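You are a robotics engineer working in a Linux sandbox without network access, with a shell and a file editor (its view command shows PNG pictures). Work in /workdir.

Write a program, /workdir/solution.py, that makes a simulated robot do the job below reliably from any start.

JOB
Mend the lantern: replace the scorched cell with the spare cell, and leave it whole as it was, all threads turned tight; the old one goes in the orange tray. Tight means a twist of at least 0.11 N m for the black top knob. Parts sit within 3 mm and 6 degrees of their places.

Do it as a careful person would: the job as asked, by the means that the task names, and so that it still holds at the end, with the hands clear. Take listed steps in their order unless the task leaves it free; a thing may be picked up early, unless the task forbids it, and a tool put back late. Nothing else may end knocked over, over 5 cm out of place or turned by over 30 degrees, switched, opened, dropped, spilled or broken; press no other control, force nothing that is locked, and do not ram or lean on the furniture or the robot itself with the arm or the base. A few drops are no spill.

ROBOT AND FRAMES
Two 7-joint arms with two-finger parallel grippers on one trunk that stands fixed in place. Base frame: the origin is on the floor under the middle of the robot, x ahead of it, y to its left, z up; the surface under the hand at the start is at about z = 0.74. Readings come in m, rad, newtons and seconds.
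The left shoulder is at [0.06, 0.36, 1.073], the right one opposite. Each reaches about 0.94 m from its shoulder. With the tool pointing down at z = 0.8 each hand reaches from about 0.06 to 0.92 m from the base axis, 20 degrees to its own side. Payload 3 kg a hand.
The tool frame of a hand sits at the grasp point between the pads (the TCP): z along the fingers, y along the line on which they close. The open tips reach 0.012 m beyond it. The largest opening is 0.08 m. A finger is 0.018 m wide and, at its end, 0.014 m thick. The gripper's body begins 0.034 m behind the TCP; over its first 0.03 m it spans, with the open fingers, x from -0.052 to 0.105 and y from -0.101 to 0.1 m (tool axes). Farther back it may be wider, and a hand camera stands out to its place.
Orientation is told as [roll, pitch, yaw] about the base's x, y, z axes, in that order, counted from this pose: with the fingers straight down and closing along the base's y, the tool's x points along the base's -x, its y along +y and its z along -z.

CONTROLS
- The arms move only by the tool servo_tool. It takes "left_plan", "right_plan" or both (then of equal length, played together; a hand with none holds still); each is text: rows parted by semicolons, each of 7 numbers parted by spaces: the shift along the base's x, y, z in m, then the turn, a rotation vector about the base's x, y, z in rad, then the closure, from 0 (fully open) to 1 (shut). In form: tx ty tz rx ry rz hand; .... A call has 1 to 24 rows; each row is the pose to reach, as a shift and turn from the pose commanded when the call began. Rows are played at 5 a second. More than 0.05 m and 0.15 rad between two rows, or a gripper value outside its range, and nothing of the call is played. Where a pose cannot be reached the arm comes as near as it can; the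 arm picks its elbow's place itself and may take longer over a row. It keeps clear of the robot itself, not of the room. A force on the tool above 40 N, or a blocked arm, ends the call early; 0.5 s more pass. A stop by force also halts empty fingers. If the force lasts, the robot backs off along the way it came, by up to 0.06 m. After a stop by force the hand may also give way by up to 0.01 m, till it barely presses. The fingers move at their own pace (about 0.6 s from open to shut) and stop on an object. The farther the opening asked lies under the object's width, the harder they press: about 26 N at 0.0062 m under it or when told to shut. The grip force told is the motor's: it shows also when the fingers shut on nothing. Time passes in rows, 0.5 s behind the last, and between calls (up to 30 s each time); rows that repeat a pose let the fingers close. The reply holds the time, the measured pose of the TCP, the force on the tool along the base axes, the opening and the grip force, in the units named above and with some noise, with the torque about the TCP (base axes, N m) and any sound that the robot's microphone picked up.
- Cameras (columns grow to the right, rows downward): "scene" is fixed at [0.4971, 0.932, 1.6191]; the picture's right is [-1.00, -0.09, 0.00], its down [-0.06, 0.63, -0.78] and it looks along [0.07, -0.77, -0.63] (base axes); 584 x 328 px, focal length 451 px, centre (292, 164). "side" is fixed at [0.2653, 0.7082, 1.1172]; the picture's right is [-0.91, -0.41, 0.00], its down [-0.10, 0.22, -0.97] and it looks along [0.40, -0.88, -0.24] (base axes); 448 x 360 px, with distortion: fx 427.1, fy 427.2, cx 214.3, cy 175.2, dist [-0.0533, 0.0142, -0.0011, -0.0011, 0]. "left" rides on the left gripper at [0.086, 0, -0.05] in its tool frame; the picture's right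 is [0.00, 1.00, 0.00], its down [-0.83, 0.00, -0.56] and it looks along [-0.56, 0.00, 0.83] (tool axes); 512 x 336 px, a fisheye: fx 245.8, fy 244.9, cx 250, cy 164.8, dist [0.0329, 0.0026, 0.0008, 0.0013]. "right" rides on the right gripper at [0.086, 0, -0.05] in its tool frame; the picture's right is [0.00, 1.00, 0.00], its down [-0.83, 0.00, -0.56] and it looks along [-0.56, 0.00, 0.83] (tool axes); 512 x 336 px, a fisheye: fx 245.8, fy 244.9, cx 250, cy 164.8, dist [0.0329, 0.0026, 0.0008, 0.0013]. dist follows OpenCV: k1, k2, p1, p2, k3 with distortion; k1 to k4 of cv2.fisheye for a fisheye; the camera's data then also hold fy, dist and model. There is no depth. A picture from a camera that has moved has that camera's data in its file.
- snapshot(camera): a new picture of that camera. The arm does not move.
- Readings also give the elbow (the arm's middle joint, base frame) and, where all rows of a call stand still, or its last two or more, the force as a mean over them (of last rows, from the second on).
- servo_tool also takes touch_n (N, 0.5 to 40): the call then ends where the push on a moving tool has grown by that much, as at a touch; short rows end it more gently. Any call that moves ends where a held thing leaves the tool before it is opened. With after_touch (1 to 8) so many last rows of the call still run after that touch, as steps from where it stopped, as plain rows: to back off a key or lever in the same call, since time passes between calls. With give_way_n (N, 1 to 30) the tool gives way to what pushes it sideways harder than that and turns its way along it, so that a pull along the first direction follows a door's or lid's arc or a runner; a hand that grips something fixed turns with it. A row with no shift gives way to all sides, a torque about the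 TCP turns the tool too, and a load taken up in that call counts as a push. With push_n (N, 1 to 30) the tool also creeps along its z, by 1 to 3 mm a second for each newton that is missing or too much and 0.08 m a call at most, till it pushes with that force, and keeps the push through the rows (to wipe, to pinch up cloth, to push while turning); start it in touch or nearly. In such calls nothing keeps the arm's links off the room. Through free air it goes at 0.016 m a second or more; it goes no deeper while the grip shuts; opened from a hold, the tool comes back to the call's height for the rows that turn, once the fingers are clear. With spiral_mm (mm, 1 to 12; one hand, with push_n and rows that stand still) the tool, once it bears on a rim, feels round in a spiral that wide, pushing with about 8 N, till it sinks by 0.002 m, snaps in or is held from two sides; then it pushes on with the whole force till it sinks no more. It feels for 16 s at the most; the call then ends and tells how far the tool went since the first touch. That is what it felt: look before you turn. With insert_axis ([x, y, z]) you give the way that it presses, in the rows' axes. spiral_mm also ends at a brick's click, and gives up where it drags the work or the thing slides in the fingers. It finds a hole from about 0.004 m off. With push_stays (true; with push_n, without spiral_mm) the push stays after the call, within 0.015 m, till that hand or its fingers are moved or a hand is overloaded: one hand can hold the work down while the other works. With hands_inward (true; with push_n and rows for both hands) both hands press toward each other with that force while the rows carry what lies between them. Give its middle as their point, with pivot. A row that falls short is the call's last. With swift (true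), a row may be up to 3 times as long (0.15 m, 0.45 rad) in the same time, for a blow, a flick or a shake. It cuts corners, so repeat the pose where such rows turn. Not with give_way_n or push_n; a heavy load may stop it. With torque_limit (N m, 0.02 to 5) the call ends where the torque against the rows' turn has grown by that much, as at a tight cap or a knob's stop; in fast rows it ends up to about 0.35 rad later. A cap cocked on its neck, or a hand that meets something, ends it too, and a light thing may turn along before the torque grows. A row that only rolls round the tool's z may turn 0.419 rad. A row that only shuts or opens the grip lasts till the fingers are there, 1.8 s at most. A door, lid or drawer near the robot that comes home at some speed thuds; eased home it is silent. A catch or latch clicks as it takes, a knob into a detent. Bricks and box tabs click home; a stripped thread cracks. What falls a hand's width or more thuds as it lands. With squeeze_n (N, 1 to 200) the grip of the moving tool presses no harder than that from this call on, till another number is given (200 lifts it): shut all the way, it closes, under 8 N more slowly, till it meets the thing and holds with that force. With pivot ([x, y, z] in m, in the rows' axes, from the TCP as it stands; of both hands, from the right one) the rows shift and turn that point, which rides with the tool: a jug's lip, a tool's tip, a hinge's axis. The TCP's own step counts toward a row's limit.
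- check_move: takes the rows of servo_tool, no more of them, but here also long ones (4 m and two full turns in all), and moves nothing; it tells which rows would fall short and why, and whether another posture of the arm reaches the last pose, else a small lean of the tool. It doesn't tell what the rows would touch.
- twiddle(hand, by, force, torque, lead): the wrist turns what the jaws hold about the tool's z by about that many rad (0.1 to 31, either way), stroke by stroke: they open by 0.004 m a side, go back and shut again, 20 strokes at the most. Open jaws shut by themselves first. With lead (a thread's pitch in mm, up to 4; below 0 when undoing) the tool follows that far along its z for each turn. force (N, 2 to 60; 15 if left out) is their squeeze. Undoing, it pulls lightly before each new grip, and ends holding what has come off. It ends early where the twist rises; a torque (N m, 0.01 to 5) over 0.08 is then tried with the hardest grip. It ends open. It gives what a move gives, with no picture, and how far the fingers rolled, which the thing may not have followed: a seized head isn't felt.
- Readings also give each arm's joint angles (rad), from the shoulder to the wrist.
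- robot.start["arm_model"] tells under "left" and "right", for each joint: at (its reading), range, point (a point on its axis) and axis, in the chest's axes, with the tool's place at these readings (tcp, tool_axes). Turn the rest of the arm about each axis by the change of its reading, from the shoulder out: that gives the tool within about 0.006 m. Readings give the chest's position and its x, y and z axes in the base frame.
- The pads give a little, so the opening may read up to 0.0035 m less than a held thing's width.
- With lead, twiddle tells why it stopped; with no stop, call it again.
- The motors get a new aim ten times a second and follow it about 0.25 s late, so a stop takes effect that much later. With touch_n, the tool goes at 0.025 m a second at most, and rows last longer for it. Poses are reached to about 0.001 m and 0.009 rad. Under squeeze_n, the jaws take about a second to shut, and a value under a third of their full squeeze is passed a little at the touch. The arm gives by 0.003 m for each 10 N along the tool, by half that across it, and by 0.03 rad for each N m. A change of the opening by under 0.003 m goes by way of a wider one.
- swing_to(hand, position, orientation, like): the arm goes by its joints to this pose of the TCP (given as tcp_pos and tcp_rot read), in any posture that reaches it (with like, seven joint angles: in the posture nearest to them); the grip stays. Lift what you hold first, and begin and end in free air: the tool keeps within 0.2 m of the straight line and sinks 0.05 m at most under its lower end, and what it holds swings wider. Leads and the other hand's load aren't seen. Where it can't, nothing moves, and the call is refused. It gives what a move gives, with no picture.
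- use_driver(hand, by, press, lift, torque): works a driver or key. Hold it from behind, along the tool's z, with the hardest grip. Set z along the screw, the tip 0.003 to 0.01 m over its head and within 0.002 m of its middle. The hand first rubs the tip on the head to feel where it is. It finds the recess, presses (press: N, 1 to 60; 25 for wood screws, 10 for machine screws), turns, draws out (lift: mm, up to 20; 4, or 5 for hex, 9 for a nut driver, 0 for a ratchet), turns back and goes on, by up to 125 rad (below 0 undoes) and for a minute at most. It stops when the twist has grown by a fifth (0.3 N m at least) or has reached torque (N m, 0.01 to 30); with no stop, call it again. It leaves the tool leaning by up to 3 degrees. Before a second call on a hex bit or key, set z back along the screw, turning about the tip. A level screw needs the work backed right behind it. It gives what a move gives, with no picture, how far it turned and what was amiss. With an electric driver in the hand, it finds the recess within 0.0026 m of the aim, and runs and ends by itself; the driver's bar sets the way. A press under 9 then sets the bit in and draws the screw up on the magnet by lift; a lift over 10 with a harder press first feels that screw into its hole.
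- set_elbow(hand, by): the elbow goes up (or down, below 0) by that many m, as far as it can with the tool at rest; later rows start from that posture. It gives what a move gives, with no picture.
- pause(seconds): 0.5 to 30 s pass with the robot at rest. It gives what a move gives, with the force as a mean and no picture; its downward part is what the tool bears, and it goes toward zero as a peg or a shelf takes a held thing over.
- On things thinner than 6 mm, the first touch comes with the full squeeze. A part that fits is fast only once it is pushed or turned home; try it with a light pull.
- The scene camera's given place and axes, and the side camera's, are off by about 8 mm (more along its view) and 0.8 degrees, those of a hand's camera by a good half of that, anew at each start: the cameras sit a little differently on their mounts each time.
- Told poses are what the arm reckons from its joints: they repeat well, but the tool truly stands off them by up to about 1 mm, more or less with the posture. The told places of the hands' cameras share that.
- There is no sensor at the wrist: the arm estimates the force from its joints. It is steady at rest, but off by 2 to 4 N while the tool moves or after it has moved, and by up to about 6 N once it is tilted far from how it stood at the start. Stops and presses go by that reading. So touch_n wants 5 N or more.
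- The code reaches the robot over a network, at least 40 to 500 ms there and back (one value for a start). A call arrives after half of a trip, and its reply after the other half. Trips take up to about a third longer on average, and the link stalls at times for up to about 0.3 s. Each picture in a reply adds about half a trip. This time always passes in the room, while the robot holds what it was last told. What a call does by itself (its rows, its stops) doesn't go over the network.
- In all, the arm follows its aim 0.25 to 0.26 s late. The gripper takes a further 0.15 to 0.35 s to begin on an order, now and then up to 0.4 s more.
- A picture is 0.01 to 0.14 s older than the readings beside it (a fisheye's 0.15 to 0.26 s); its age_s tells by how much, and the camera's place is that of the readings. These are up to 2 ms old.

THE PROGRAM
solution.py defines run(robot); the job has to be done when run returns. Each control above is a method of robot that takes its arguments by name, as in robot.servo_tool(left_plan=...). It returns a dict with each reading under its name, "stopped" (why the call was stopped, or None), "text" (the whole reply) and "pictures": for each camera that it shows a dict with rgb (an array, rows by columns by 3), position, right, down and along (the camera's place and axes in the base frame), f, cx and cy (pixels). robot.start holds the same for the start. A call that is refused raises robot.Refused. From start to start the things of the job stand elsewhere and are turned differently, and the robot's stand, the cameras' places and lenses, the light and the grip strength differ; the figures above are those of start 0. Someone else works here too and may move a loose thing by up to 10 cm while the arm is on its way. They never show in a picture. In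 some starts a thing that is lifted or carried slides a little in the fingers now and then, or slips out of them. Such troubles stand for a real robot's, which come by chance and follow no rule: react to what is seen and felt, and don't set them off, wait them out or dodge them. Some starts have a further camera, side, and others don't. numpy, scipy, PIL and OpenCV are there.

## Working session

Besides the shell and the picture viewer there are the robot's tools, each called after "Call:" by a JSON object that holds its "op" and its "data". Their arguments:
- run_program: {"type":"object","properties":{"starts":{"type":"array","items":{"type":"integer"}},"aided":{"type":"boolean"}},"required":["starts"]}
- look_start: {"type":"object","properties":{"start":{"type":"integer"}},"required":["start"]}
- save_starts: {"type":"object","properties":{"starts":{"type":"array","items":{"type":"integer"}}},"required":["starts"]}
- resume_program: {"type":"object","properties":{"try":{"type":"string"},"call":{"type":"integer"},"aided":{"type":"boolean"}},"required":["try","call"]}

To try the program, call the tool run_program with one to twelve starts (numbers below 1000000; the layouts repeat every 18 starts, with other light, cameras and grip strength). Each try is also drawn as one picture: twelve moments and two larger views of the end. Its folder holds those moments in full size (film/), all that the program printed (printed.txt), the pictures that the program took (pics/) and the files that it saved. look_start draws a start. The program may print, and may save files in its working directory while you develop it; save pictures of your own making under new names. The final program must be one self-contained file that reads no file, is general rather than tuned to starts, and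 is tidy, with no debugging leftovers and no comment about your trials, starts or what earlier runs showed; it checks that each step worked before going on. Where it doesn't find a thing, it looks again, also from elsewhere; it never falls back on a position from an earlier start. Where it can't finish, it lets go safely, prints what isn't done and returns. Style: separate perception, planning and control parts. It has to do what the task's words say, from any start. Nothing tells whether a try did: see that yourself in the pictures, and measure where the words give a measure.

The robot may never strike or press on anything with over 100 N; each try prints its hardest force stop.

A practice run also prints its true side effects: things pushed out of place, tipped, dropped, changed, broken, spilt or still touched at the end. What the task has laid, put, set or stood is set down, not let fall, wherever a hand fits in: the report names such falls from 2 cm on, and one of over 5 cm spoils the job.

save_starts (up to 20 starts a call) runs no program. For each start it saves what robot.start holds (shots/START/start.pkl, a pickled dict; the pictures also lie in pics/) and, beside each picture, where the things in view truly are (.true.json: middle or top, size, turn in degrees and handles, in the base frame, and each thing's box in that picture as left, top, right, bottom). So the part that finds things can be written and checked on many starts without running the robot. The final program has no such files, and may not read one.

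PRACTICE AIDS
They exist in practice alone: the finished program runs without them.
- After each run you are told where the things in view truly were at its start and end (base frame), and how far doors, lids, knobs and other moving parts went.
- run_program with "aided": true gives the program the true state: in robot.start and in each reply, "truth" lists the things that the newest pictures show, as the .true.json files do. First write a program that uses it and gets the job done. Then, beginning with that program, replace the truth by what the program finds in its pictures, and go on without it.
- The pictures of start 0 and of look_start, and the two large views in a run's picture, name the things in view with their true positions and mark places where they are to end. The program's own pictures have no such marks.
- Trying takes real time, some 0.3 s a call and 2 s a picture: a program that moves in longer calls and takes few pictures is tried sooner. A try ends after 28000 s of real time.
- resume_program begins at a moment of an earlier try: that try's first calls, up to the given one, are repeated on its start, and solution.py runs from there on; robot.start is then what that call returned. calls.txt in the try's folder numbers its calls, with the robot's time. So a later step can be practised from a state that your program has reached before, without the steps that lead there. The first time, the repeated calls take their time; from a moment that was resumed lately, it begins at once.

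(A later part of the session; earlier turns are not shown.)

```bash
cd /workdir && cat ls_truth.py && python ls_truth.py | head -150; cat mont.py; cat crop.py
```

```text
import json,glob,pickle,sys
for s in range(18):
    th={}
    for f in glob.glob(f'shots/{s}/pics/*.true.json'):
        for t in json.load(open(f))['things']: th[t['name']]=t
    d=pickle.load(open(f'shots/{s}/start.pkl','rb'))
    print('---',s,d['left_tcp_pos'],d['right_tcp_pos'],d['chest position'],list(d['pictures']))
    for n,t in th.items(): print('   ',n,t.get('centre',t.get('top')),t['size'],t['yaw'],t.get('foot_top_z'))
--- 0 [0.6022, 0.2368, 1.0948] [0.5396, -0.3434, 1.0806] [0.0001, 0.0001, 1.073] ['scene', 'right', 'left', 'side']
    green lantern foot [0.567, -0.096, 0.806] [0.132, 0.08, 0.132] -142.0 [0.74, 0.871]
    spare cell [0.67, 0.0, 0.772] [0.018, 0.018, 0.065] -13.0 [0.74, 0.805]
    lantern hood [0.546, -0.113, 0.809] [0.064, 0.064, 0.11] -142.0 [0.754, 0.864]
    black top knob [0.546, -0.113, 0.874] [0.029, 0.029, 0.02] -142.0 [0.864, 0.884]
    scrap [0.83, 0.174, 0.744] [0.124, 0.094] -90.0 None
    spare cell stand [0.73, -0.276, 0.752] [0.05, 0.05, 0.024] -90.0 [0.74, 0.764]
    orange tray [0.83, 0.174, 0.754] [0.13, 0.1, 0.028] -90.0 [0.74, 0.768]
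--- 1 [0.6277, 0.1549, 1.0994] [0.4918, -0.2524, 1.1098] [-0.0001, -0.0001, 1.073] ['scene', 'right', 'left', 'side']
    green lantern foot [0.796, -0.133, 0.806] [0.132, 0.08, 0.132] -75.0 [0.74, 0.871]
    spare cell [0.577, -0.268, 0.772] [0.018, 0.018, 0.065] 146.0 [0.74, 0.805]
    lantern hood [0.803, -0.159, 0.809] [0.064, 0.064, 0.11] -75.0 [0.754, 0.864]
    black top knob [0.803, -0.159, 0.874] [0.029, 0.029, 0.02] -75.0 [0.864, 0.884]
    scrap [0.822, 0.036, 0.744] [0.124, 0.094] -12.0 None
    orange tray [0.822, 0.036, 0.754] [0.13, 0.1, 0.028] -12.0 [0.74, 0.768]
--- 2 [0.6565, 0.1365, 1.065] [0.5945, -0.3602, 1.0638] [0.0002, 0.0001, 1.0732] ['scene', 'right', 'left', 'side']
    green lantern foot [0.72, -0.119, 0.806] [0.132, 0.08, 0.132] -125.0 [0.74, 0.871]
    spare cell [0.794, -0.264, 0.772] [0.018, 0.018, 0.065] -63.0 [0.74, 0.805]
    lantern hood [0.706, -0.14, 0.809] [0.064, 0.064, 0.11] -125.0 [0.754, 0.864]
    black top knob [0.706, -0.14, 0.874] [0.029, 0.029, 0.02] -125.0 [0.864, 0.884]
    scrap [0.83, 0.174, 0.744] [0.124, 0.094] -90.0 None
    orange tray [0.83, 0.174, 0.754] [0.13, 0.1, 0.028] -90.0 [0.74, 0.768]
    spare cell stand [0.798, -0.304, 0.752] [0.05, 0.05, 0.024] -108.0 [0.74, 0.764]
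--- 3 [0.5297, 0.1507, 1.0917] [0.496, -0.3569, 1.0632] [0.0, 0.0, 1.073] ['scene', 'right', 'left', 'side']
    green lantern foot [0.726, -0.144, 0.806] [0.132, 0.08, 0.132] -146.0 [0.74, 0.871]
    spare cell [0.833, -0.19, 0.772] [0.018, 0.018, 0.065] -65.0 [0.74, 0.805]
    lantern hood [0.704, -0.159, 0.809] [0.064, 0.064, 0.11] -146.0 [0.754, 0.864]
    black top knob [0.704, -0.159, 0.874] [0.029, 0.029, 0.02] -146.0 [0.864, 0.884]
    scrap [0.88, 0.024, 0.744] [0.124, 0.094] -90.0 None
    spare cell stand [0.78, -0.426, 0.752] [0.05, 0.05, 0.024] -90.0 [0.74, 0.764]
--- 4 [0.5704, 0.1414, 1.0437] [0.472, -0.264, 1.0812] [-0.0, -0.0, 1.0731] ['scene', 'right', 'left', 'side']
    green lantern foot [0.693, -0.132, 0.806] [0.132, 0.08, 0.132] -113.0 [0.74, 0.871]
    spare cell [0.805, -0.141, 0.772] [0.018, 0.018, 0.065] 96.0 [0.74, 0.805]
    lantern hood [0.683, -0.156, 0.809] [0.064, 0.064, 0.11] -113.0 [0.754, 0.864]
    black top knob [0.683, -0.156, 0.874] [0.029, 0.029, 0.02] -113.0 [0.864, 0.884]
    scrap [0.83, 0.174, 0.744] [0.124, 0.094] -90.0 None
    orange tray [0.83, 0.174, 0.754] [0.13, 0.1, 0.028] -90.0 [0.74, 0.768]
    spare cell stand [0.73, -0.276, 0.752] [0.05, 0.05, 0.024] -90.0 [0.74, 0.764]
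--- 5 [0.631, 0.1333, 1.0947] [0.6289, -0.3006, 1.1463] [-0.0001, 0.0002, 1.073] ['scene', 'right', 'left', 'side']
    green lantern foot [0.724, -0.094, 0.806] [0.132, 0.08, 0.132] -141.0 [0.74, 0.871]
    spare cell [0.748, -0.474, 0.772] [0.018, 0.018, 0.065] 117.0 [0.74, 0.805]
    lantern hood [0.704, -0.11, 0.809] [0.064, 0.064, 0.11] -141.0 [0.754, 0.864]
    black top knob [0.704, -0.11, 0.874] [0.029, 0.029, 0.02] -141.0 [0.864, 0.884]
    scrap [0.83, 0.074, 0.744] [0.124, 0.094] -90.0 None
    orange tray [0.83, 0.074, 0.754] [0.13, 0.1, 0.028] -90.0 [0.74, 0.768]
    spare cell stand [0.73, -0.376, 0.752] [0.05, 0.05, 0.024] -90.0 [0.74, 0.764]
    lantern leaflet [0.938, -0.276, 0.873] [0.42, 0.193, 0.265] -95.0 [0.74, 1.005]
--- 6 [0.5241, 0.203, 1.1005] [0.5075, -0.2751, 1.1232] [-0.0002, -0.0001, 1.073] ['scene', 'right', 'left', 'side']
    green lantern foot [0.699, -0.035, 0.806] [0.132, 0.08, 0.132] -169.0 [0.74, 0.871]
    spare cell [0.659, -0.384, 0.772] [0.018, 0.018, 0.065] 90.0 [0.74, 0.805]
    lantern hood [0.673, -0.04, 0.809] [0.064, 0.064, 0.11] -169.0 [0.754, 0.864]
    black top knob [0.673, -0.04, 0.874] [0.029, 0.029, 0.02] -169.0 [0.864, 0.884]
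    scrap [0.83, 0.124, 0.744] [0.124, 0.094] -90.0 None
    spare cell stand [0.73, -0.326, 0.752] [0.05, 0.05, 0.024] -90.0 [0.74, 0.764]
--- 7 [0.6366, 0.1897, 1.0698] [0.4987, -0.2438, 1.0821] [0.0001, -0.0, 1.0732] ['scene', 'right', 'left', 'side']
    green lantern foot [0.761, -0.098, 0.806] [0.132, 0.08, 0.132] -104.0 [0.74, 0.871]
    spare cell [0.757, -0.262, 0.772] [0.018, 0.018, 0.065] 178.0 [0.74, 0.805]
    lantern hood [0.755, -0.123, 0.809] [0.064, 0.064, 0.11] -104.0 [0.754, 0.864]
    black top knob [0.755, -0.123, 0.874] [0.029, 0.029, 0.02] -104.0 [0.864, 0.884]
    scrap [0.83, 0.074, 0.744] [0.124, 0.094] -90.0 None
    orange tray [0.83, 0.074, 0.754] [0.13, 0.1, 0.028] -90.0 [0.74, 0.768]
    spare cell stand [0.73, -0.376, 0.752] [0.05, 0.05, 0.024] -90.0 [0.74, 0.764]
--- 8 [0.4084, 0.0428, 1.0924] [0.4941, -0.392, 1.1205] [0.0, 0.0001, 1.0732] ['scene', 'right', 'left', 'side']
    green lantern foot [0.764, -0.18, 0.806] [0.132, 0.08, 0.132] -76.0 [0.74, 0.871]
    spare cell [0.758, -0.308, 0.772] [0.018, 0.018, 0.065] -165.0 [0.74, 0.805]
    lantern hood [0.77, -0.205, 0.809] [0.064, 0.064, 0.11] -76.0 [0.754, 0.864]
    black top knob [0.77, -0.205, 0.874] [0.029, 0.029, 0.02] -76.0 [0.864, 0.884]
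    scrap [0.83, 0.024, 0.744] [0.124, 0.094] -90.0 None
--- 9 [0.6468, 0.1353, 1.0867] [0.4716, -0.2452, 1.1336] [0.0001, -0.0001, 1.0731] ['scene', 'right', 'left', 'side']
    green lantern foot [0.792, -0.139, 0.806] [0.132, 0.08, 0.132] -59.0 [0.74, 0.871]
    spare cell [0.823, -0.388, 0.772] [0.018, 0.018, 0.065] 135.0 [0.74, 0.805]
    lantern hood [0.805, -0.161, 0.809] [0.064, 0.064, 0.11] -59.0 [0.754, 0.864]
    black top knob [0.805, -0.161, 0.874] [0.029, 0.029, 0.02] -59.0 [0.864, 0.884]
    scrap [0.83, 0.074, 0.744] [0.124, 0.094] -90.0 None
    orange tray [0.83, 0.074, 0.754] [0.13, 0.1, 0.028] -90.0 [0.74, 0.768]
--- 10 [0.4068, 0.054, 1.0929] [0.4627, -0.3555, 1.1195] [-0.0001, 0.0, 1.0729] ['scene', 'right', 'left', 'side']
    green lantern foot [0.675, -0.201, 0.806] [0.132, 0.08, 0.132] -101.0 [0.74, 0.871]
    spare cell [0.762, -0.278, 0.772] [0.018, 0.018, 0.065] -125.0 [0.74, 0.805]
    lantern hood [0.669, -0.226, 0.809] [0.064, 0.064, 0.11] -101.0 [0.754, 0.864]
    black top knob [0.669, -0.226, 0.874] [0.029, 0.029, 0.02] -101.0 [0.864, 0.884]
    scrap [0.83, -0.026, 0.744] [0.124, 0.094] -90.0 None
--- 11 [0.5974, 0.2124, 1.0854] [0.5445, -0.2591, 1.1288] [-0.0, -0.0001, 1.0731] ['scene', 'right', 'left', 'side']
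    green lantern foot [0.668, -0.003, 0.806] [0.132, 0.08, 0.132] -93.0 [0.74, 0.871]
    spare cell [0.718, -0.109, 0.772] [0.018, 0.018, 0.065] -9.0 [0.74, 0.805]
    lantern hood [0.667, -0.029, 0.809] [0.064, 0.064, 0.11] -93.0 [0.754, 0.864]
    black top knob [0.667, -0.029, 0.874] [0.029, 0.029, 0.02] -93.0 [0.864, 0.884]
    scrap [0.83, 0.174, 0.744] [0.124, 0.094] -90.0 None
    orange tray [0.83, 0.174, 0.754] [0.13, 0.1, 0.028] -90.0 [0.74, 0.768]
    spare cell stand [0.73, -0.276, 0.752] [0.05, 0.05, 0.024] -90.0 [0.74, 0.764]
--- 12 [0.4077, 0.0478, 1.1047] [0.5672, -0.3492, 1.089] [0.0, -0.0001, 1.073] ['scene', 'right', 'left', 'side']
    green lantern foot [0.636, -0.143, 0.806] [0.132, 0.08, 0.132] -68.0 [0.74, 0.871]
    spare cell [0.781, -0.258, 0.772] [0.018, 0.018, 0.065] -94.0 [0.74, 0.805]
    lantern hood [0.646, -0.167, 0.809] [0.064, 0.064, 0.11] -68.0 [0.754, 0.864]
    black top knob [0.646, -0.167, 0.874] [0.029, 0.029, 0.02] -68.0 [0.864, 0.884]
    scrap [0.865, -0.095, 0.744] [0.124, 0.094] 179.0 None
    spare cell stand [0.78, -0.376, 0.752] [0.05, 0.05, 0.024] -90.0 [0.74, 0.764]
--- 13 [0.4648, 0.2356, 1.0412] [0.6449, -0.2228, 1.041] [0.0002, 0.0, 1.073] ['scene', 'right', 'left', 'side']
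    green lantern foot [0.736, -0.012, 0.806] [0.132, 0.08, 0.132] -56.0 [0.74, 0.871]
    spare cell [0.759, -0.19, 0.772] [0.018, 0.018, 0.065] 156.0 [0.74, 0.805]
    lantern hood [0.751, -0.033, 0.809] [0.064, 0.064, 0.11] -56.0 [0.754, 0.864]
    black top knob [0.751, -0.033, 0.874] [0.029, 0.029, 0.02] -56.0 [0.864, 0.884]
    scrap [0.83, 0.174, 0.744] [0.124, 0.094] -90.0 None
    spare cell stand [0.73, -0.276, 0.752] [0.05, 0.05, 0.024] -90.0 [0.74, 0.764]
    lantern leaflet [0.982, -0.129, 0.873] [0.42, 0.193, 0.265] -82.0 [0.74, 1.005]
--- 14 [0.6723, 0.1447, 1.0997] [0.4335, -0.2932, 1.0495] [0.0001, -0.0001, 1.073] ['scene', 'right', 'left', 'side']
    green lantern foot [0.658, -0.155, 0.806] [0.132, 0.08, 0.132] -27.0 [0.74, 0.871]
    spare cell [0.554, -0.297, 0.772] [0.018, 0.018, 0.065] -169.0 [0.74, 0.805]
    lantern hood [0.681, -0.166, 0.809] [0.064, 0.064, 0.11] -27.0 [0.754, 0.864]
    black top knob [0.681, -0.166, 0.874] [0.029, 0.029, 0.02] -27.0 [0.864, 0.884]
    scrap [0.83, 0.074, 0.744] [0.124, 0.094] -90.0 None
    orange tray [0.83, 0.074, 0.754] [0.13, 0.1, 0.028] -90.0 [0.74, 0.768]
    spare cell stand [0.73, -0.376, 0.752] [0.05, 0.05, 0.024] -90.0 [0.74, 0.764]
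--- 15 [0.5233, 0.0279, 1.1152] [0.4594, -0.4924, 1.0395] [-0.0, 0.0, 1.0729] ['scene', 'right', 'left', 'side']
    green lantern foot [0.618, -0.232, 0.806] [0.132, 0.08, 0.132] -86.0 [0.74, 0.871]
    spare cell [0.651, -0.385, 0.772] [0.018, 0.018, 0.065] 28.0 [0.74, 0.805]
    lantern hood [0.62, -0.258, 0.809] [0.064, 0.064, 0.11] -86.0 [0.754, 0.864]
    black top knob [0.62, -0.258, 0.874] [0.029, 0.029, 0.02] -86.0 [0.864, 0.884]
    scrap [0.813, -0.246, 0.744] [0.124, 0.094] -83.0 None
    spare cell stand [0.73, -0.426, 0.752] [0.05, 0.05, 0.024] -90.0 [0.74, 0.764]
--- 16 [0.6302, -0.0128, 1.0637] [0.4402, -0.4649, 1.0491] [0.0002, -0.0001, 1.073] ['scene', 'right', 'left', 'side']
    green lantern foot [0.66, -0.302, 0.806] [0.132, 0.08, 0.132] -61.0 [0.74, 0.871]
    spare cell [0.696, -0.148, 0.772] [0.018, 0.018, 0.065] 129.0 [0.74, 0.805]
    lantern hood [0.672, -0.324, 0.809] [0.064, 0.064, 0.11] -61.0 [0.754, 0.864]
    black top knob [0.672, -0.324, 0.874] [0.029, 0.029, 0.02] -61.0 [0.864, 0.884]
    scrap [0.83, -0.026, 0.744] [0.124, 0.094] -90.0 None
    orange tray [0.83, -0.026, 0.754] [0.13, 0.1, 0.028] -90.0 [0.74, 0.768]
    spare cell stand [0.73, -0.476, 0.752] [0.05, 0.05, 0.024] -90.0 [0.74, 0.764]
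--- 17 [0.5524, 0.1475, 1.1412] [0.4314, -0.3355, 1.0684] [-0.0001, -0.0001, 1.0728] ['scene', 'right', 'left', 'side']
    green lantern foot [0.706, -0.174, 0.806] [0.132, 0.08, 0.132] -69.0 [0.74, 0.871]
    spare cell [0.779, -0.284, 0.772] [0.018, 0.018, 0.065] 62.0 [0.74, 0.805]
    lantern hood [0.715, -0.199, 0.809] [0.064, 0.064, 0.11] -69.0 [0.754, 0.864]
    black top knob [0.715, -0.199, 0.874] [0.029, 0.029, 0.02] -69.0 [0.864, 0.884]
    scrap [0.83, 0.074, 0.744] [0.124, 0.094] -90.0 None
    spare cell stand [0.73, -0.376, 0.752] [0.05, 0.05, 0.024] -90.0 [0.74, 0.764]
import sys,cv2,numpy as np
out,cols,scale=sys.argv[1],int(sys.argv[2]),float(sys.argv[3])
ims=[cv2.imread(f) for f in sys.argv[4:]]
ims=[cv2.resize(i,None,fx=scale,fy=scale,interpolation=cv2.INTER_CUBIC) for i in ims]
h=max(i.shape[0] for i in ims); w=max(i.shape[1] for i in ims)
rows=(len(ims)+cols-1)//cols
M=np.zeros((rows*h,cols*w,3),np.uint8)
for k,i in enumerate(ims):
    M[k//cols*h:k//cols*h+i.shape[0],k%cols*w:k%cols*w+i.shape[1]]=i
    cv2.putText(M,sys.argv[4+k].split('/')[-1][:-4],(k%cols*w+30,k//cols*h+14),0,0.45,(0,255,255),1)
cv2.imwrite(out,M)
import sys,cv2,numpy as np
# out scale cols  file:x0,y0,w,h ...
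out,scale,cols=sys.argv[1],float(sys.argv[2]),int(sys.argv[3]); ims=[]
for a in sys.argv[4:]:
    f,b=a.split(':'); x,y,w,h=map(int,b.split(','))
    i=cv2.imread(f)[y:y+h,x:x+w]
    i=(255*(i/255.)**0.7).astype(np.uint8)
    ims.append(cv2.resize(i,None,fx=scale,fy=scale,interpolation=cv2.INTER_CUBIC))
h=max(i.shape[0] for i in ims); w=max(i.shape[1] for i in ims); rows=(len(ims)+cols-1)//cols
M=np.zeros((rows*h,cols*w,3),np.uint8)
for k,i in enumerate(ims): M[k//cols*h:k//cols*h+i.shape[0],k%cols*w:k%cols*w+i.shape[1]]=i
cv2.imwrite(out,M)
```

```bash
cd /workdir && python mont.py v/r0.png 4 0.9 $(for s in 0 1 2 3 4 5 6 7 8 9 10 11 12 13 14 15; do echo shots/$s/pics/000_right.png; done); ls runs/006_start5 runs/007_start5 runs/012_start5 | tr '\n' ' '; python - <<'E'
import cv2
for f in ['v/r0.png']: print(cv2.imread(f).shape)
E
```

```text
runs/006_start5: calls.txt film film.png hood2_right.pkl hood2_right.png hood3_right.pkl hood3_right.png hood4_right.pkl hood4_right.png hood5_right.pkl hood5_right.png hood_right.pkl hood_right.png knobdown_right.pkl knobdown_right.png knobheld_right.pkl knobheld_right.png led2_right.pkl led2_right.png led3_right.pkl led3_right.png led_right.pkl led_right.png pics printed.txt solution.py  runs/007_start5: calls.txt cells0_right.pkl cells0_right.png cells1_right.pkl cells1_right.png cells2_right.pkl cells2_right.png cells3_right.pkl cells3_right.png cells3_scene.pkl cells3_scene.png cells3_side.pkl cells3_side.png cells4_right.pkl cells4_right.png cells5_right.pkl cells5_right.png cells6_right.pkl cells6_right.png cells7_right.pkl cells7_right.png deck0_right.pkl deck0_right.png deck1_right.pkl deck1_right.png deck2_right.pkl deck2_right.png deck3_right.pkl deck3_right.png film film.png pics printed.txt solution.py  runs/012_start5: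 calls.txt deckon_right.pkl deckon_right.png film film.png hoodon_right.pkl hoodon_right.png hoodover_right.pkl hoodover_right.png knobover_right.pkl knobover_right.png pics printed.txt s01_right.pkl s01_right.png s02_right.pkl s02_right.png s03_right.pkl s03_right.png s04_right.pkl s04_right.png s05_right.pkl s05_right.png s06_right.pkl s06_right.png s07_right.pkl s07_right.png s10_right.pkl s10_right.png s11_right.pkl s11_right.png s12_right.pkl s12_right.png s13_right.pkl s13_right.png s14_right.pkl s14_right.png s15_right.pkl s15_right.png s16_right.pkl s16_right.png s19_right.pkl s19_right.png s20_right.pkl s20_right.png s21_right.pkl s21_right.png s22_right.pkl s22_right.png s23_right.pkl s23_right.png s24_right.pkl s24_right.png solution.py (1208, 1844, 3)
```

View /workdir/v/r0.png

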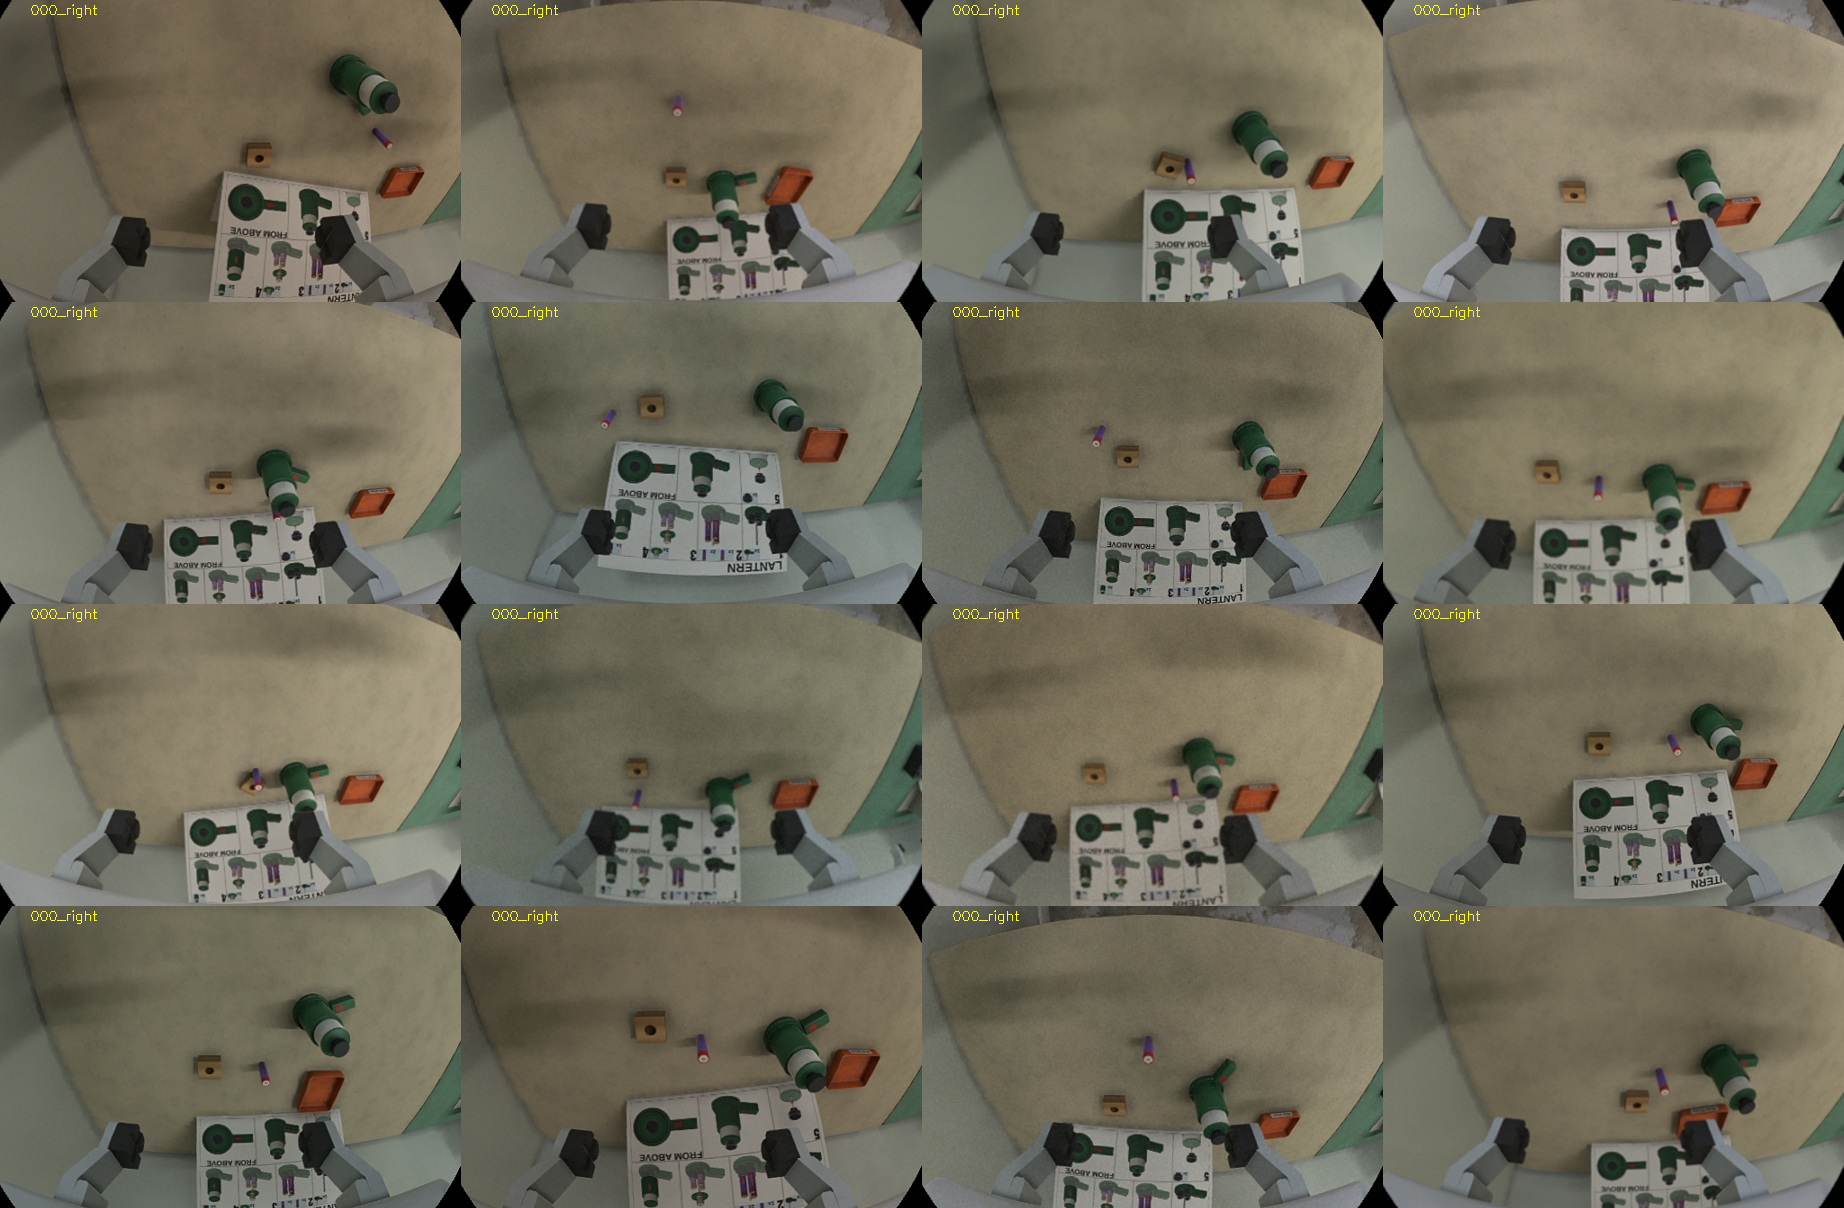

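```bash
cd /workdir && python mont.py v/r1.png 3 1.2 runs/006_start5/{knobheld,knobdown,hood,hood2,hood4,led,led2,led3}_right.png runs/007_start5/{deck0,deck2,cells0,cells1}_right.png;  python mont.py v/r2.png 3 1.2 runs/007_start5/{cells2,cells3,cells4,cells5,cells6,cells7}_right.png runs/012_start5/{deckon,hoodover,hoodon,knobover,s10,s20}_right.png
```

```text
(no output)
```

View /workdir/v/r1.png

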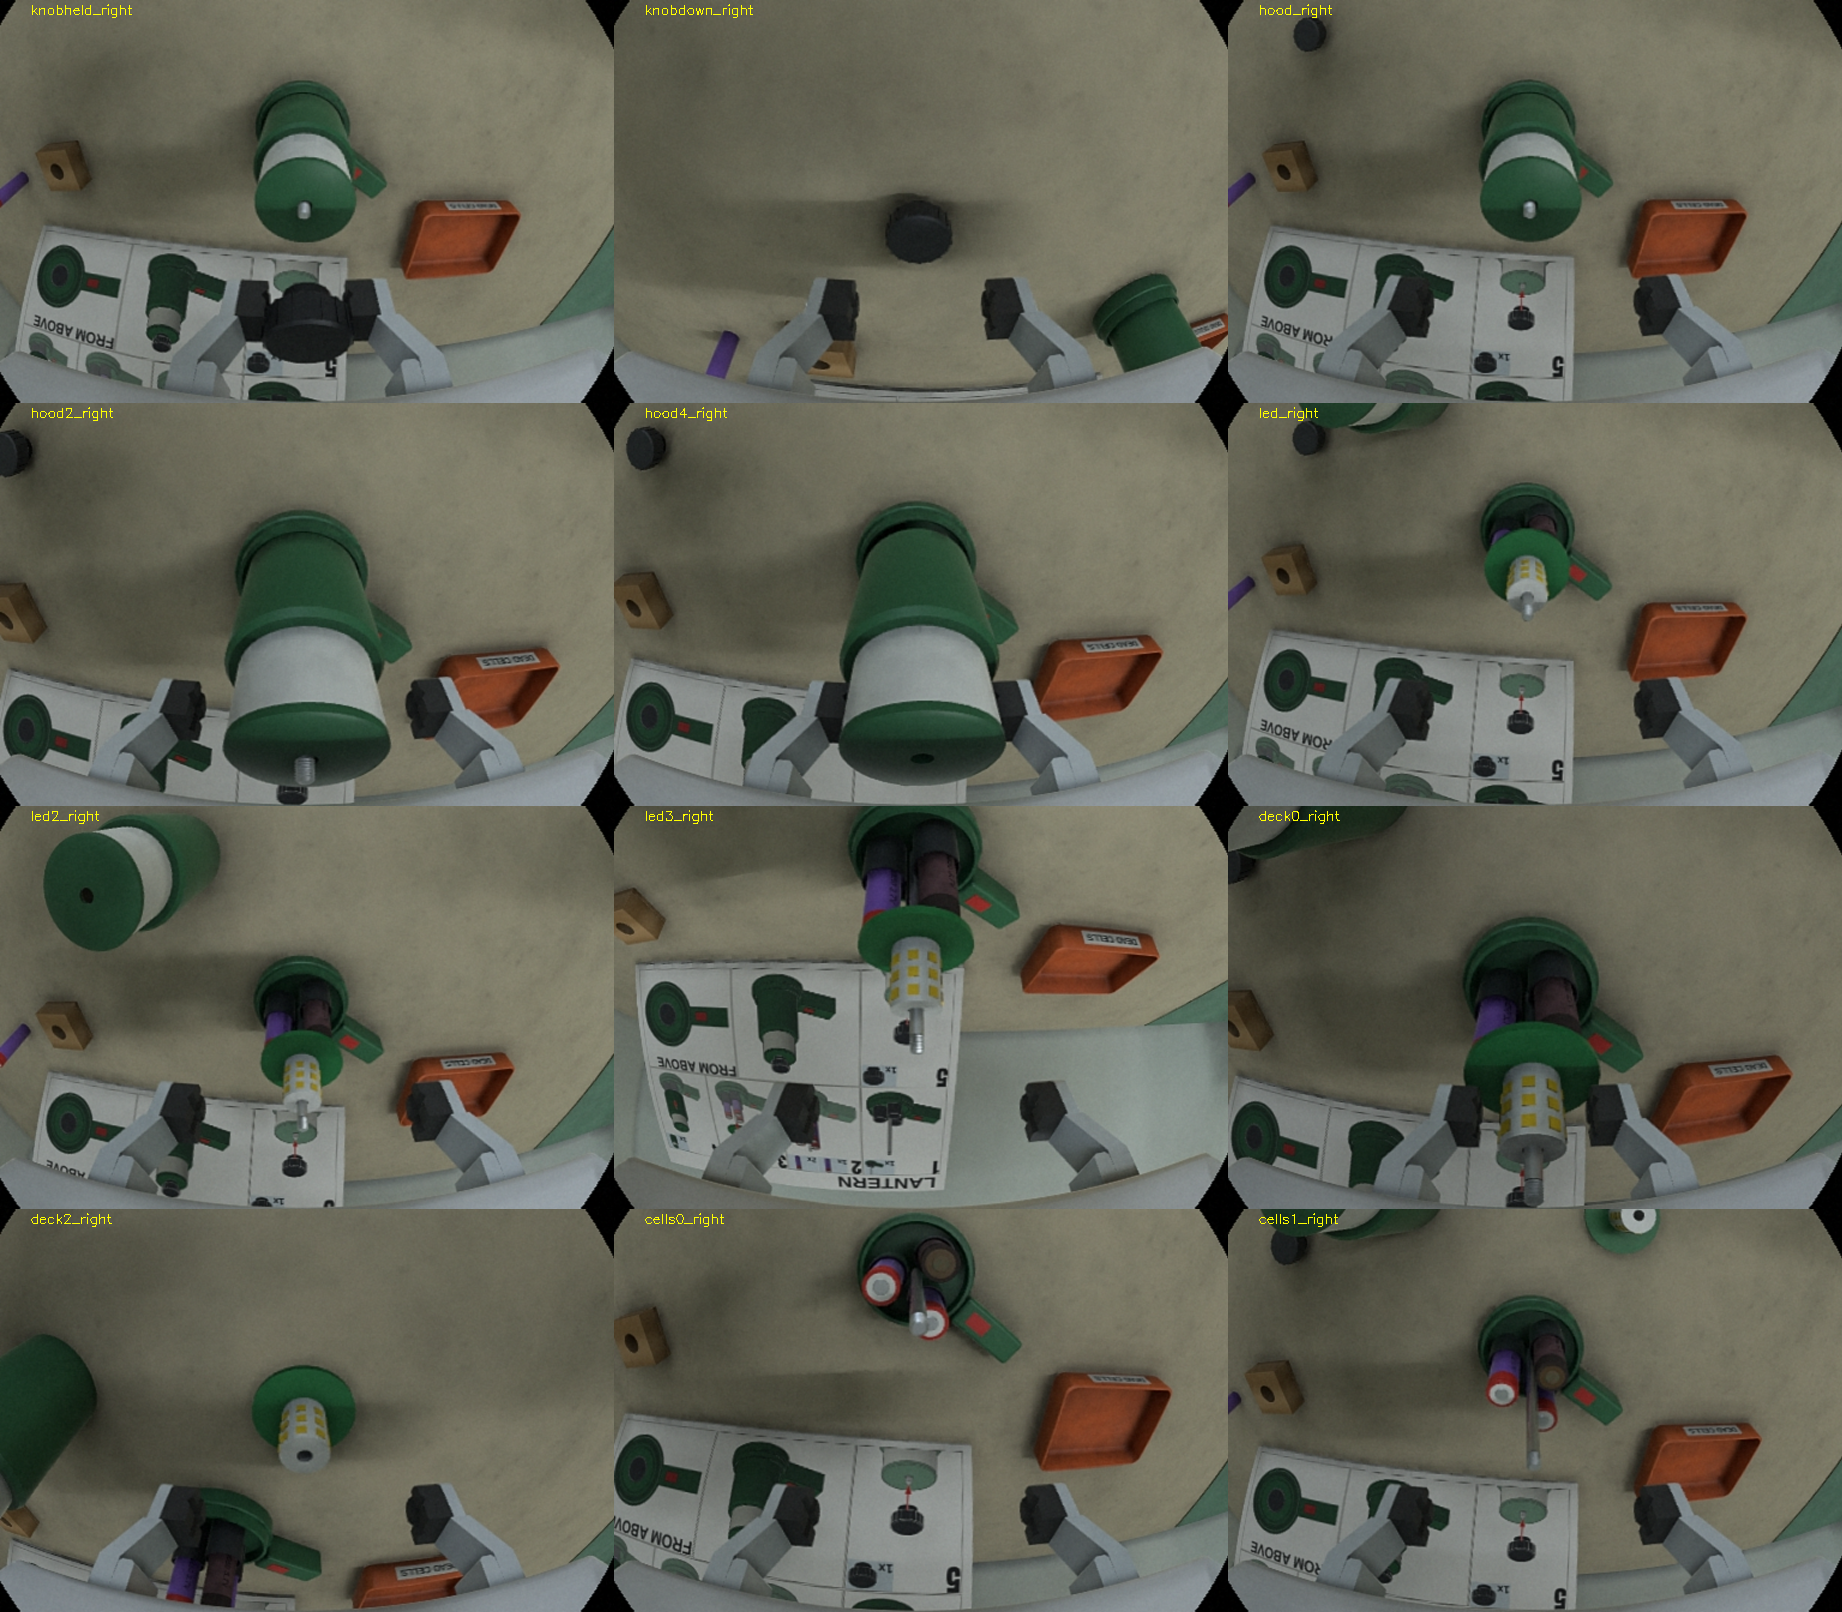

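View /workdir/v/r2.png

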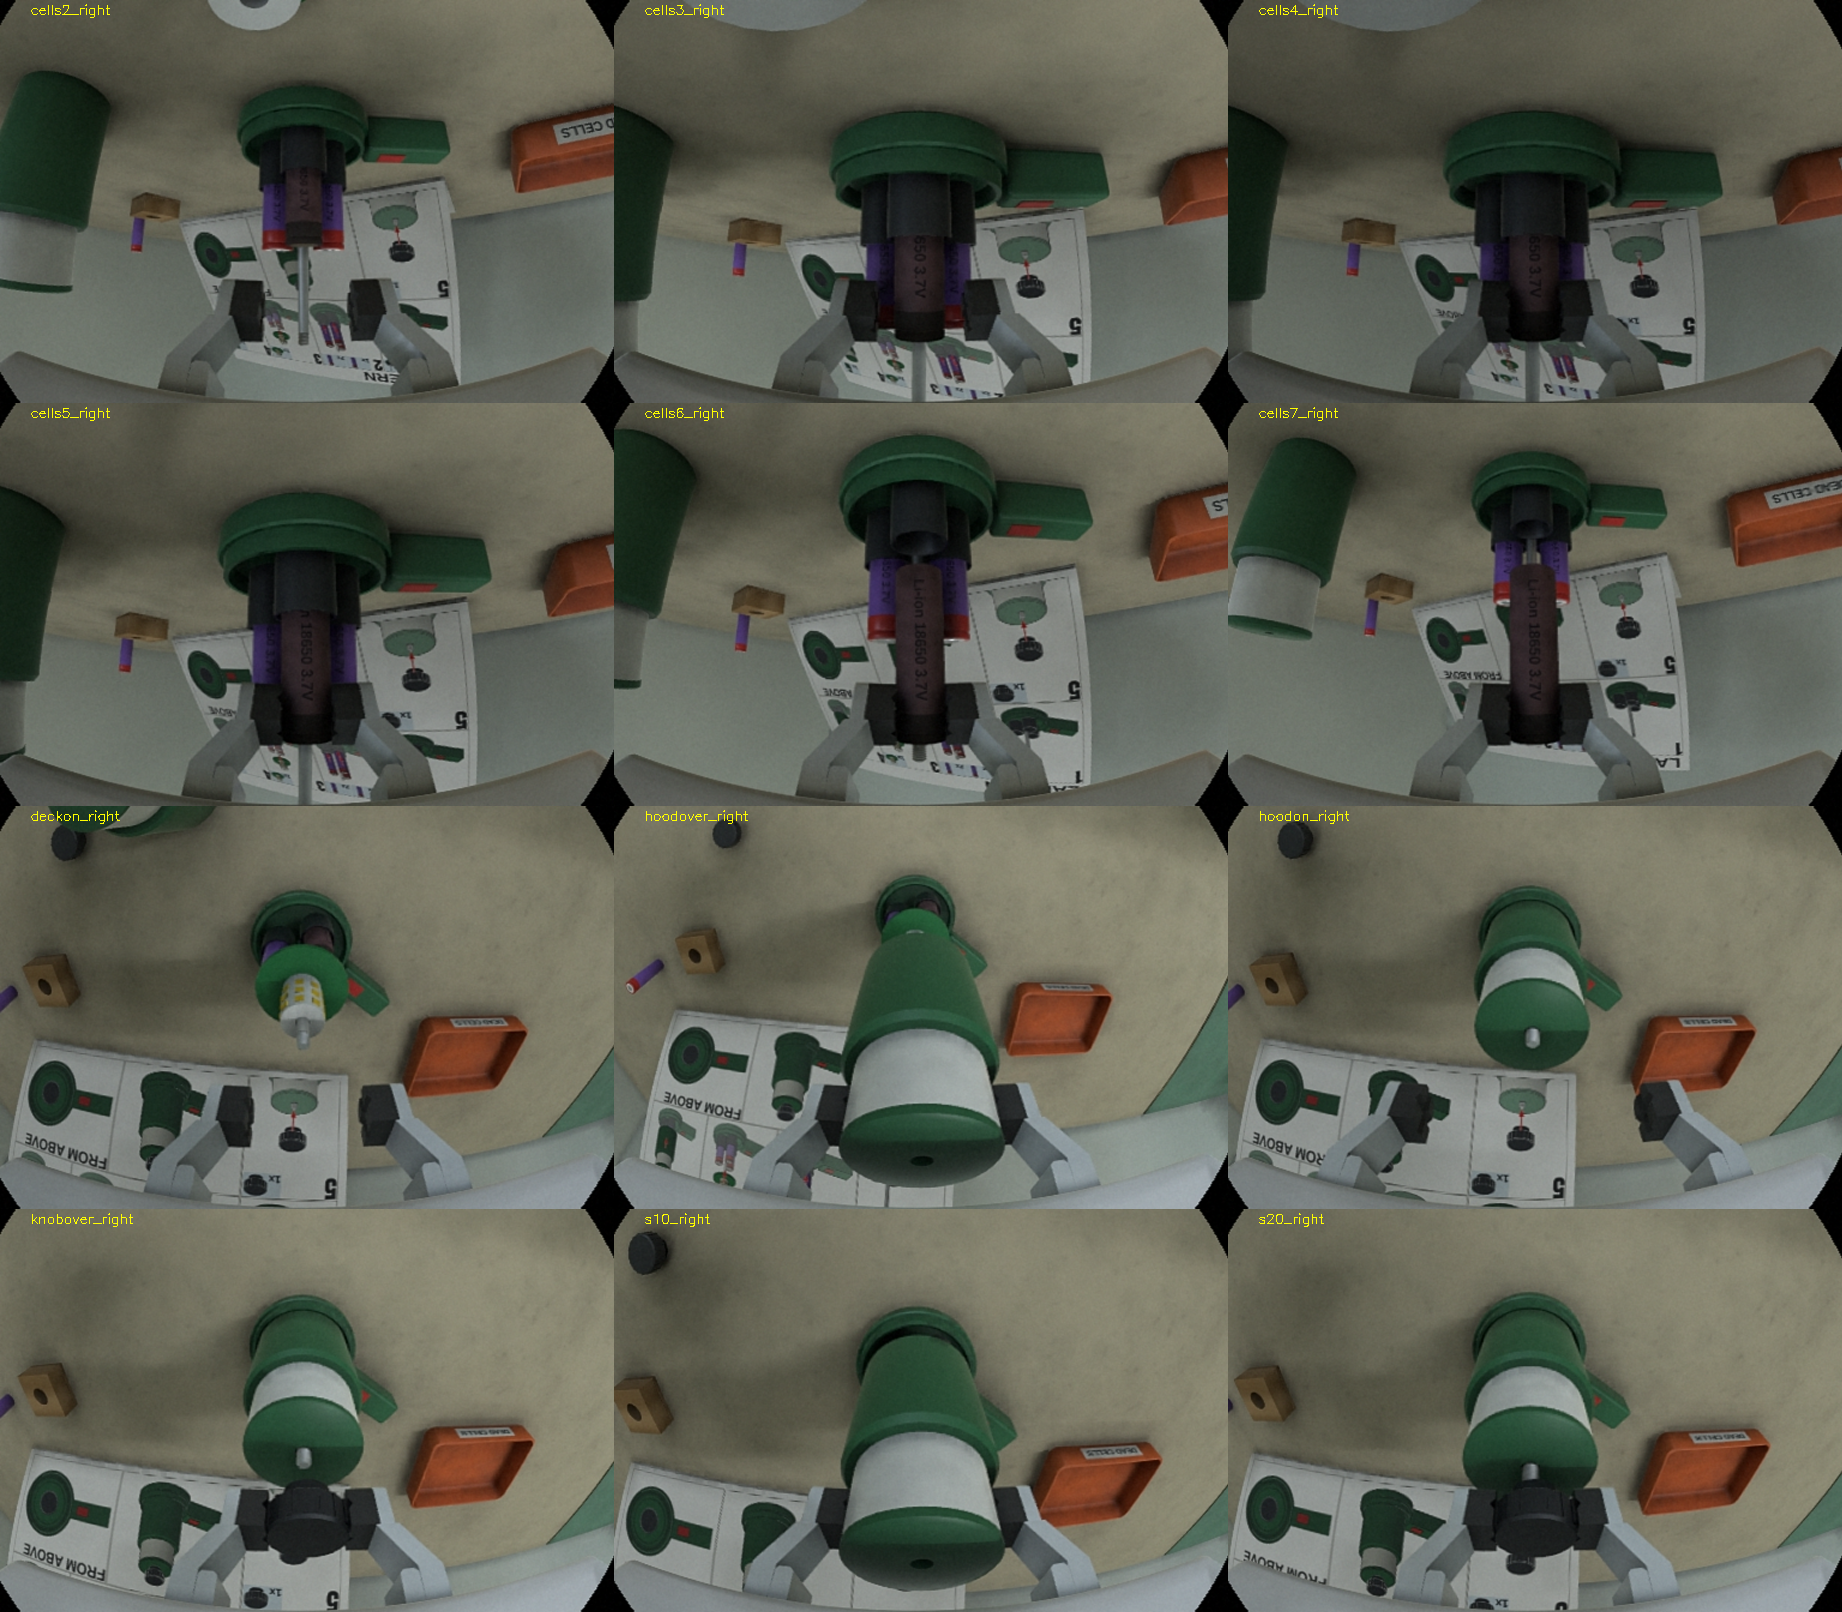

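```bash
cd /workdir && grep -A1 twiddle runs/004_start5/printed.txt | cut -c1-700 | head -20; grep -A1 twiddle runs/005_start5/printed.txt | cut -c1-700 | head -8;  python crop.py v/r3.png 3 2 runs/007_start5/cells3_side.png:100,60,300,260 runs/007_start5/cells3_scene.png:100,40,300,260; python - <<'E'
import pickle
d=pickle.load(open('/workdir/shots/5/start.pkl','rb'))
print(d['arm_model']['right']); print({k:(v if k!='rgb' else v.shape) for k,v in d['pictures']['right'].items()})
E
```

```text
>> twiddle {'hand': 'right', 'by': -6.28, 'force': 15, 'lead': -1.0} 
 t: 47.9 | r_tcp_pos: [0.704, -0.1105, 0.8775] | r_tcp_rot: [-0.002, 0.004, -3.136] | r_wrist_force: [0.6, -1.5, 0.3] | r_mean force: [0.44, -1.55, 0.38] | r_ft_torque: [0.11, -0.02, -0.06] | r_width: 0.0444 | r_finger_force: 0.0 | fingers rolled: -6.283 | strokes: 3
--
>> twiddle {'hand': 'right', 'by': -6.28, 'force': 15, 'lead': -1.0} 
 t: 82.5 | r_tcp_pos: [0.7037, -0.1106, 0.8777] | r_tcp_rot: [-0.007, -0.002, -3.14] | r_wrist_force: [1.3, -0.7, 0.5] | r_mean force: [1.26, -0.81, 0.55] | r_ft_torque: [0.02, 0.18, -0.03] | r_width: 0.0444 | r_finger_force: 0.1 | fingers rolled: -6.283 | strokes: 3
--
>> twiddle {'hand': 'right', 'by': -6.28, 'force': 15, 'lead': -1.0} 
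 t: 116.9 | r_tcp_pos: [0.7028, -0.1117, 0.878] | r_tcp_rot: [-0.004, -0.005, -3.138] | r_wrist_force: [0.8, -1.1, -0.8] | r_mean force: [0.74, -1.11, -0.97] | r_ft_torque: [0.01, -0.09, 0.03] | r_width: 0.0444 | r_finger_force: 0.0 | fingers rolled: -6.283 | strokes: 3
--
>> twiddle {'hand': 'right', 'by': -6.28, 'force': 15, 'lead': -1.0} 
 t: 151.1 | r_tcp_pos: [0.702, -0.1121, 0.878] | r_tcp_rot: [0.007, -0.005, -3.131] | r_wrist_force: [-0.2, -0.7, -0.9] | r_mean force: [-0.33, -0.68, -0.92] | r_ft_torque: [-0.05, -0.11, 0.06] | r_width: 0.0442 | r_finger_force: 0.0 | fingers rolled: -6.283 | strokes: 3
--
>> twiddle {'hand': 'right', 'by': -6.28, 'force': 15, 'lead': -1.0} 
 t: 184.9 | r_tcp_pos: [0.7016, -0.1122, 0.8788] | r_tcp_rot: [0.014, -0.004, -3.128] | r_wrist_force: [0.5, 0.4, -0.3] | r_mean force: [0.44, 0.47, -0.32] | r_ft_torque: [-0.14, 0.02, 0.08] | r_width: 0.0442 | r_finger_force: 0.0 | fingers rolled: -6.283 | strokes: 3
--
>> twiddle {'hand': 'right', 'by': -6.28, 'force': 15, 'lead': -1.0} 
 t: 216.9 | r_tcp_pos: [0.7011, -0.1122, 0.8844] | r_tcp_rot: [0.028, 0.009, -3.126] | r_wrist_force: [1.7, 0.5, -1.4] | r_ft_torque: [-0.09, 0.04, -0.17] | r_width: 0.0281 | r_finger_force: 13.3 | fingers rolled: -6.283 | strokes: 3 | stopped: it has come off its thread and is still held
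{'at': [0.06109, 0.03264, 0.04346, 1.83382, -0.00175, 1.27549, 0.10647], 'range': [[-2.86234, 2.86234], [-1.72788, 1.72788], [-2.86234, 2.86234], [0.10472, 3.03687], [-2.86234, 2.86234], [-0.57596, 3.12414], [-3.64774, 2.07694]], 'point': [[0.06, -0.36, 0.0], [0.06, -0.36, 0.0], [0.0703, -0.3594, 0.3158], [0.1523, -0.3508, 0.3131], [0.5415, -0.3099, 0.2802], [0.5415, -0.3099, 0.2802], [0.629, -0.3006, 0.1732]], 'axis': [[0.0, 0.0, 1.0], [-0.0611, 0.9981, 0.0], [0.0326, 0.002, 0.9995], [-0.1044, 0.9945, 0.0014], [0.9513, 0.1003, -0.2913], [-0.1049, 0.9945, -0.0002], [-0.0003, -0.0002, -1.0]], 'slides': [False, False, False, False, False, False, False], 'tcp': [0.629, -0.3007, 0.0732], 'tool_axes': [[-1.0, 0.0014, 0.0003], [0.0014, 1.0, -0.0002], [-0.0003, -0.0002, -1.0]]}
{'position': array([ 0.5423, -0.3003,  1.196 ]), 'right': array([ 3.2e-03,  1.0e+00, -4.0e-04]), 'down': array([ 0.8266, -0.0024,  0.5627]), 'along': array([ 0.5627, -0.0022, -0.8266]), 'f': 245.8, 'cx': 250.0, 'cy': 164.8, 'fy': 244.9, 'dist': array([0.0329, 0.0026, 0.0008, 0.0013]), 'model': 'fisheye', 'age_s': 0.25, 'rgb': (336, 512, 3)}
```

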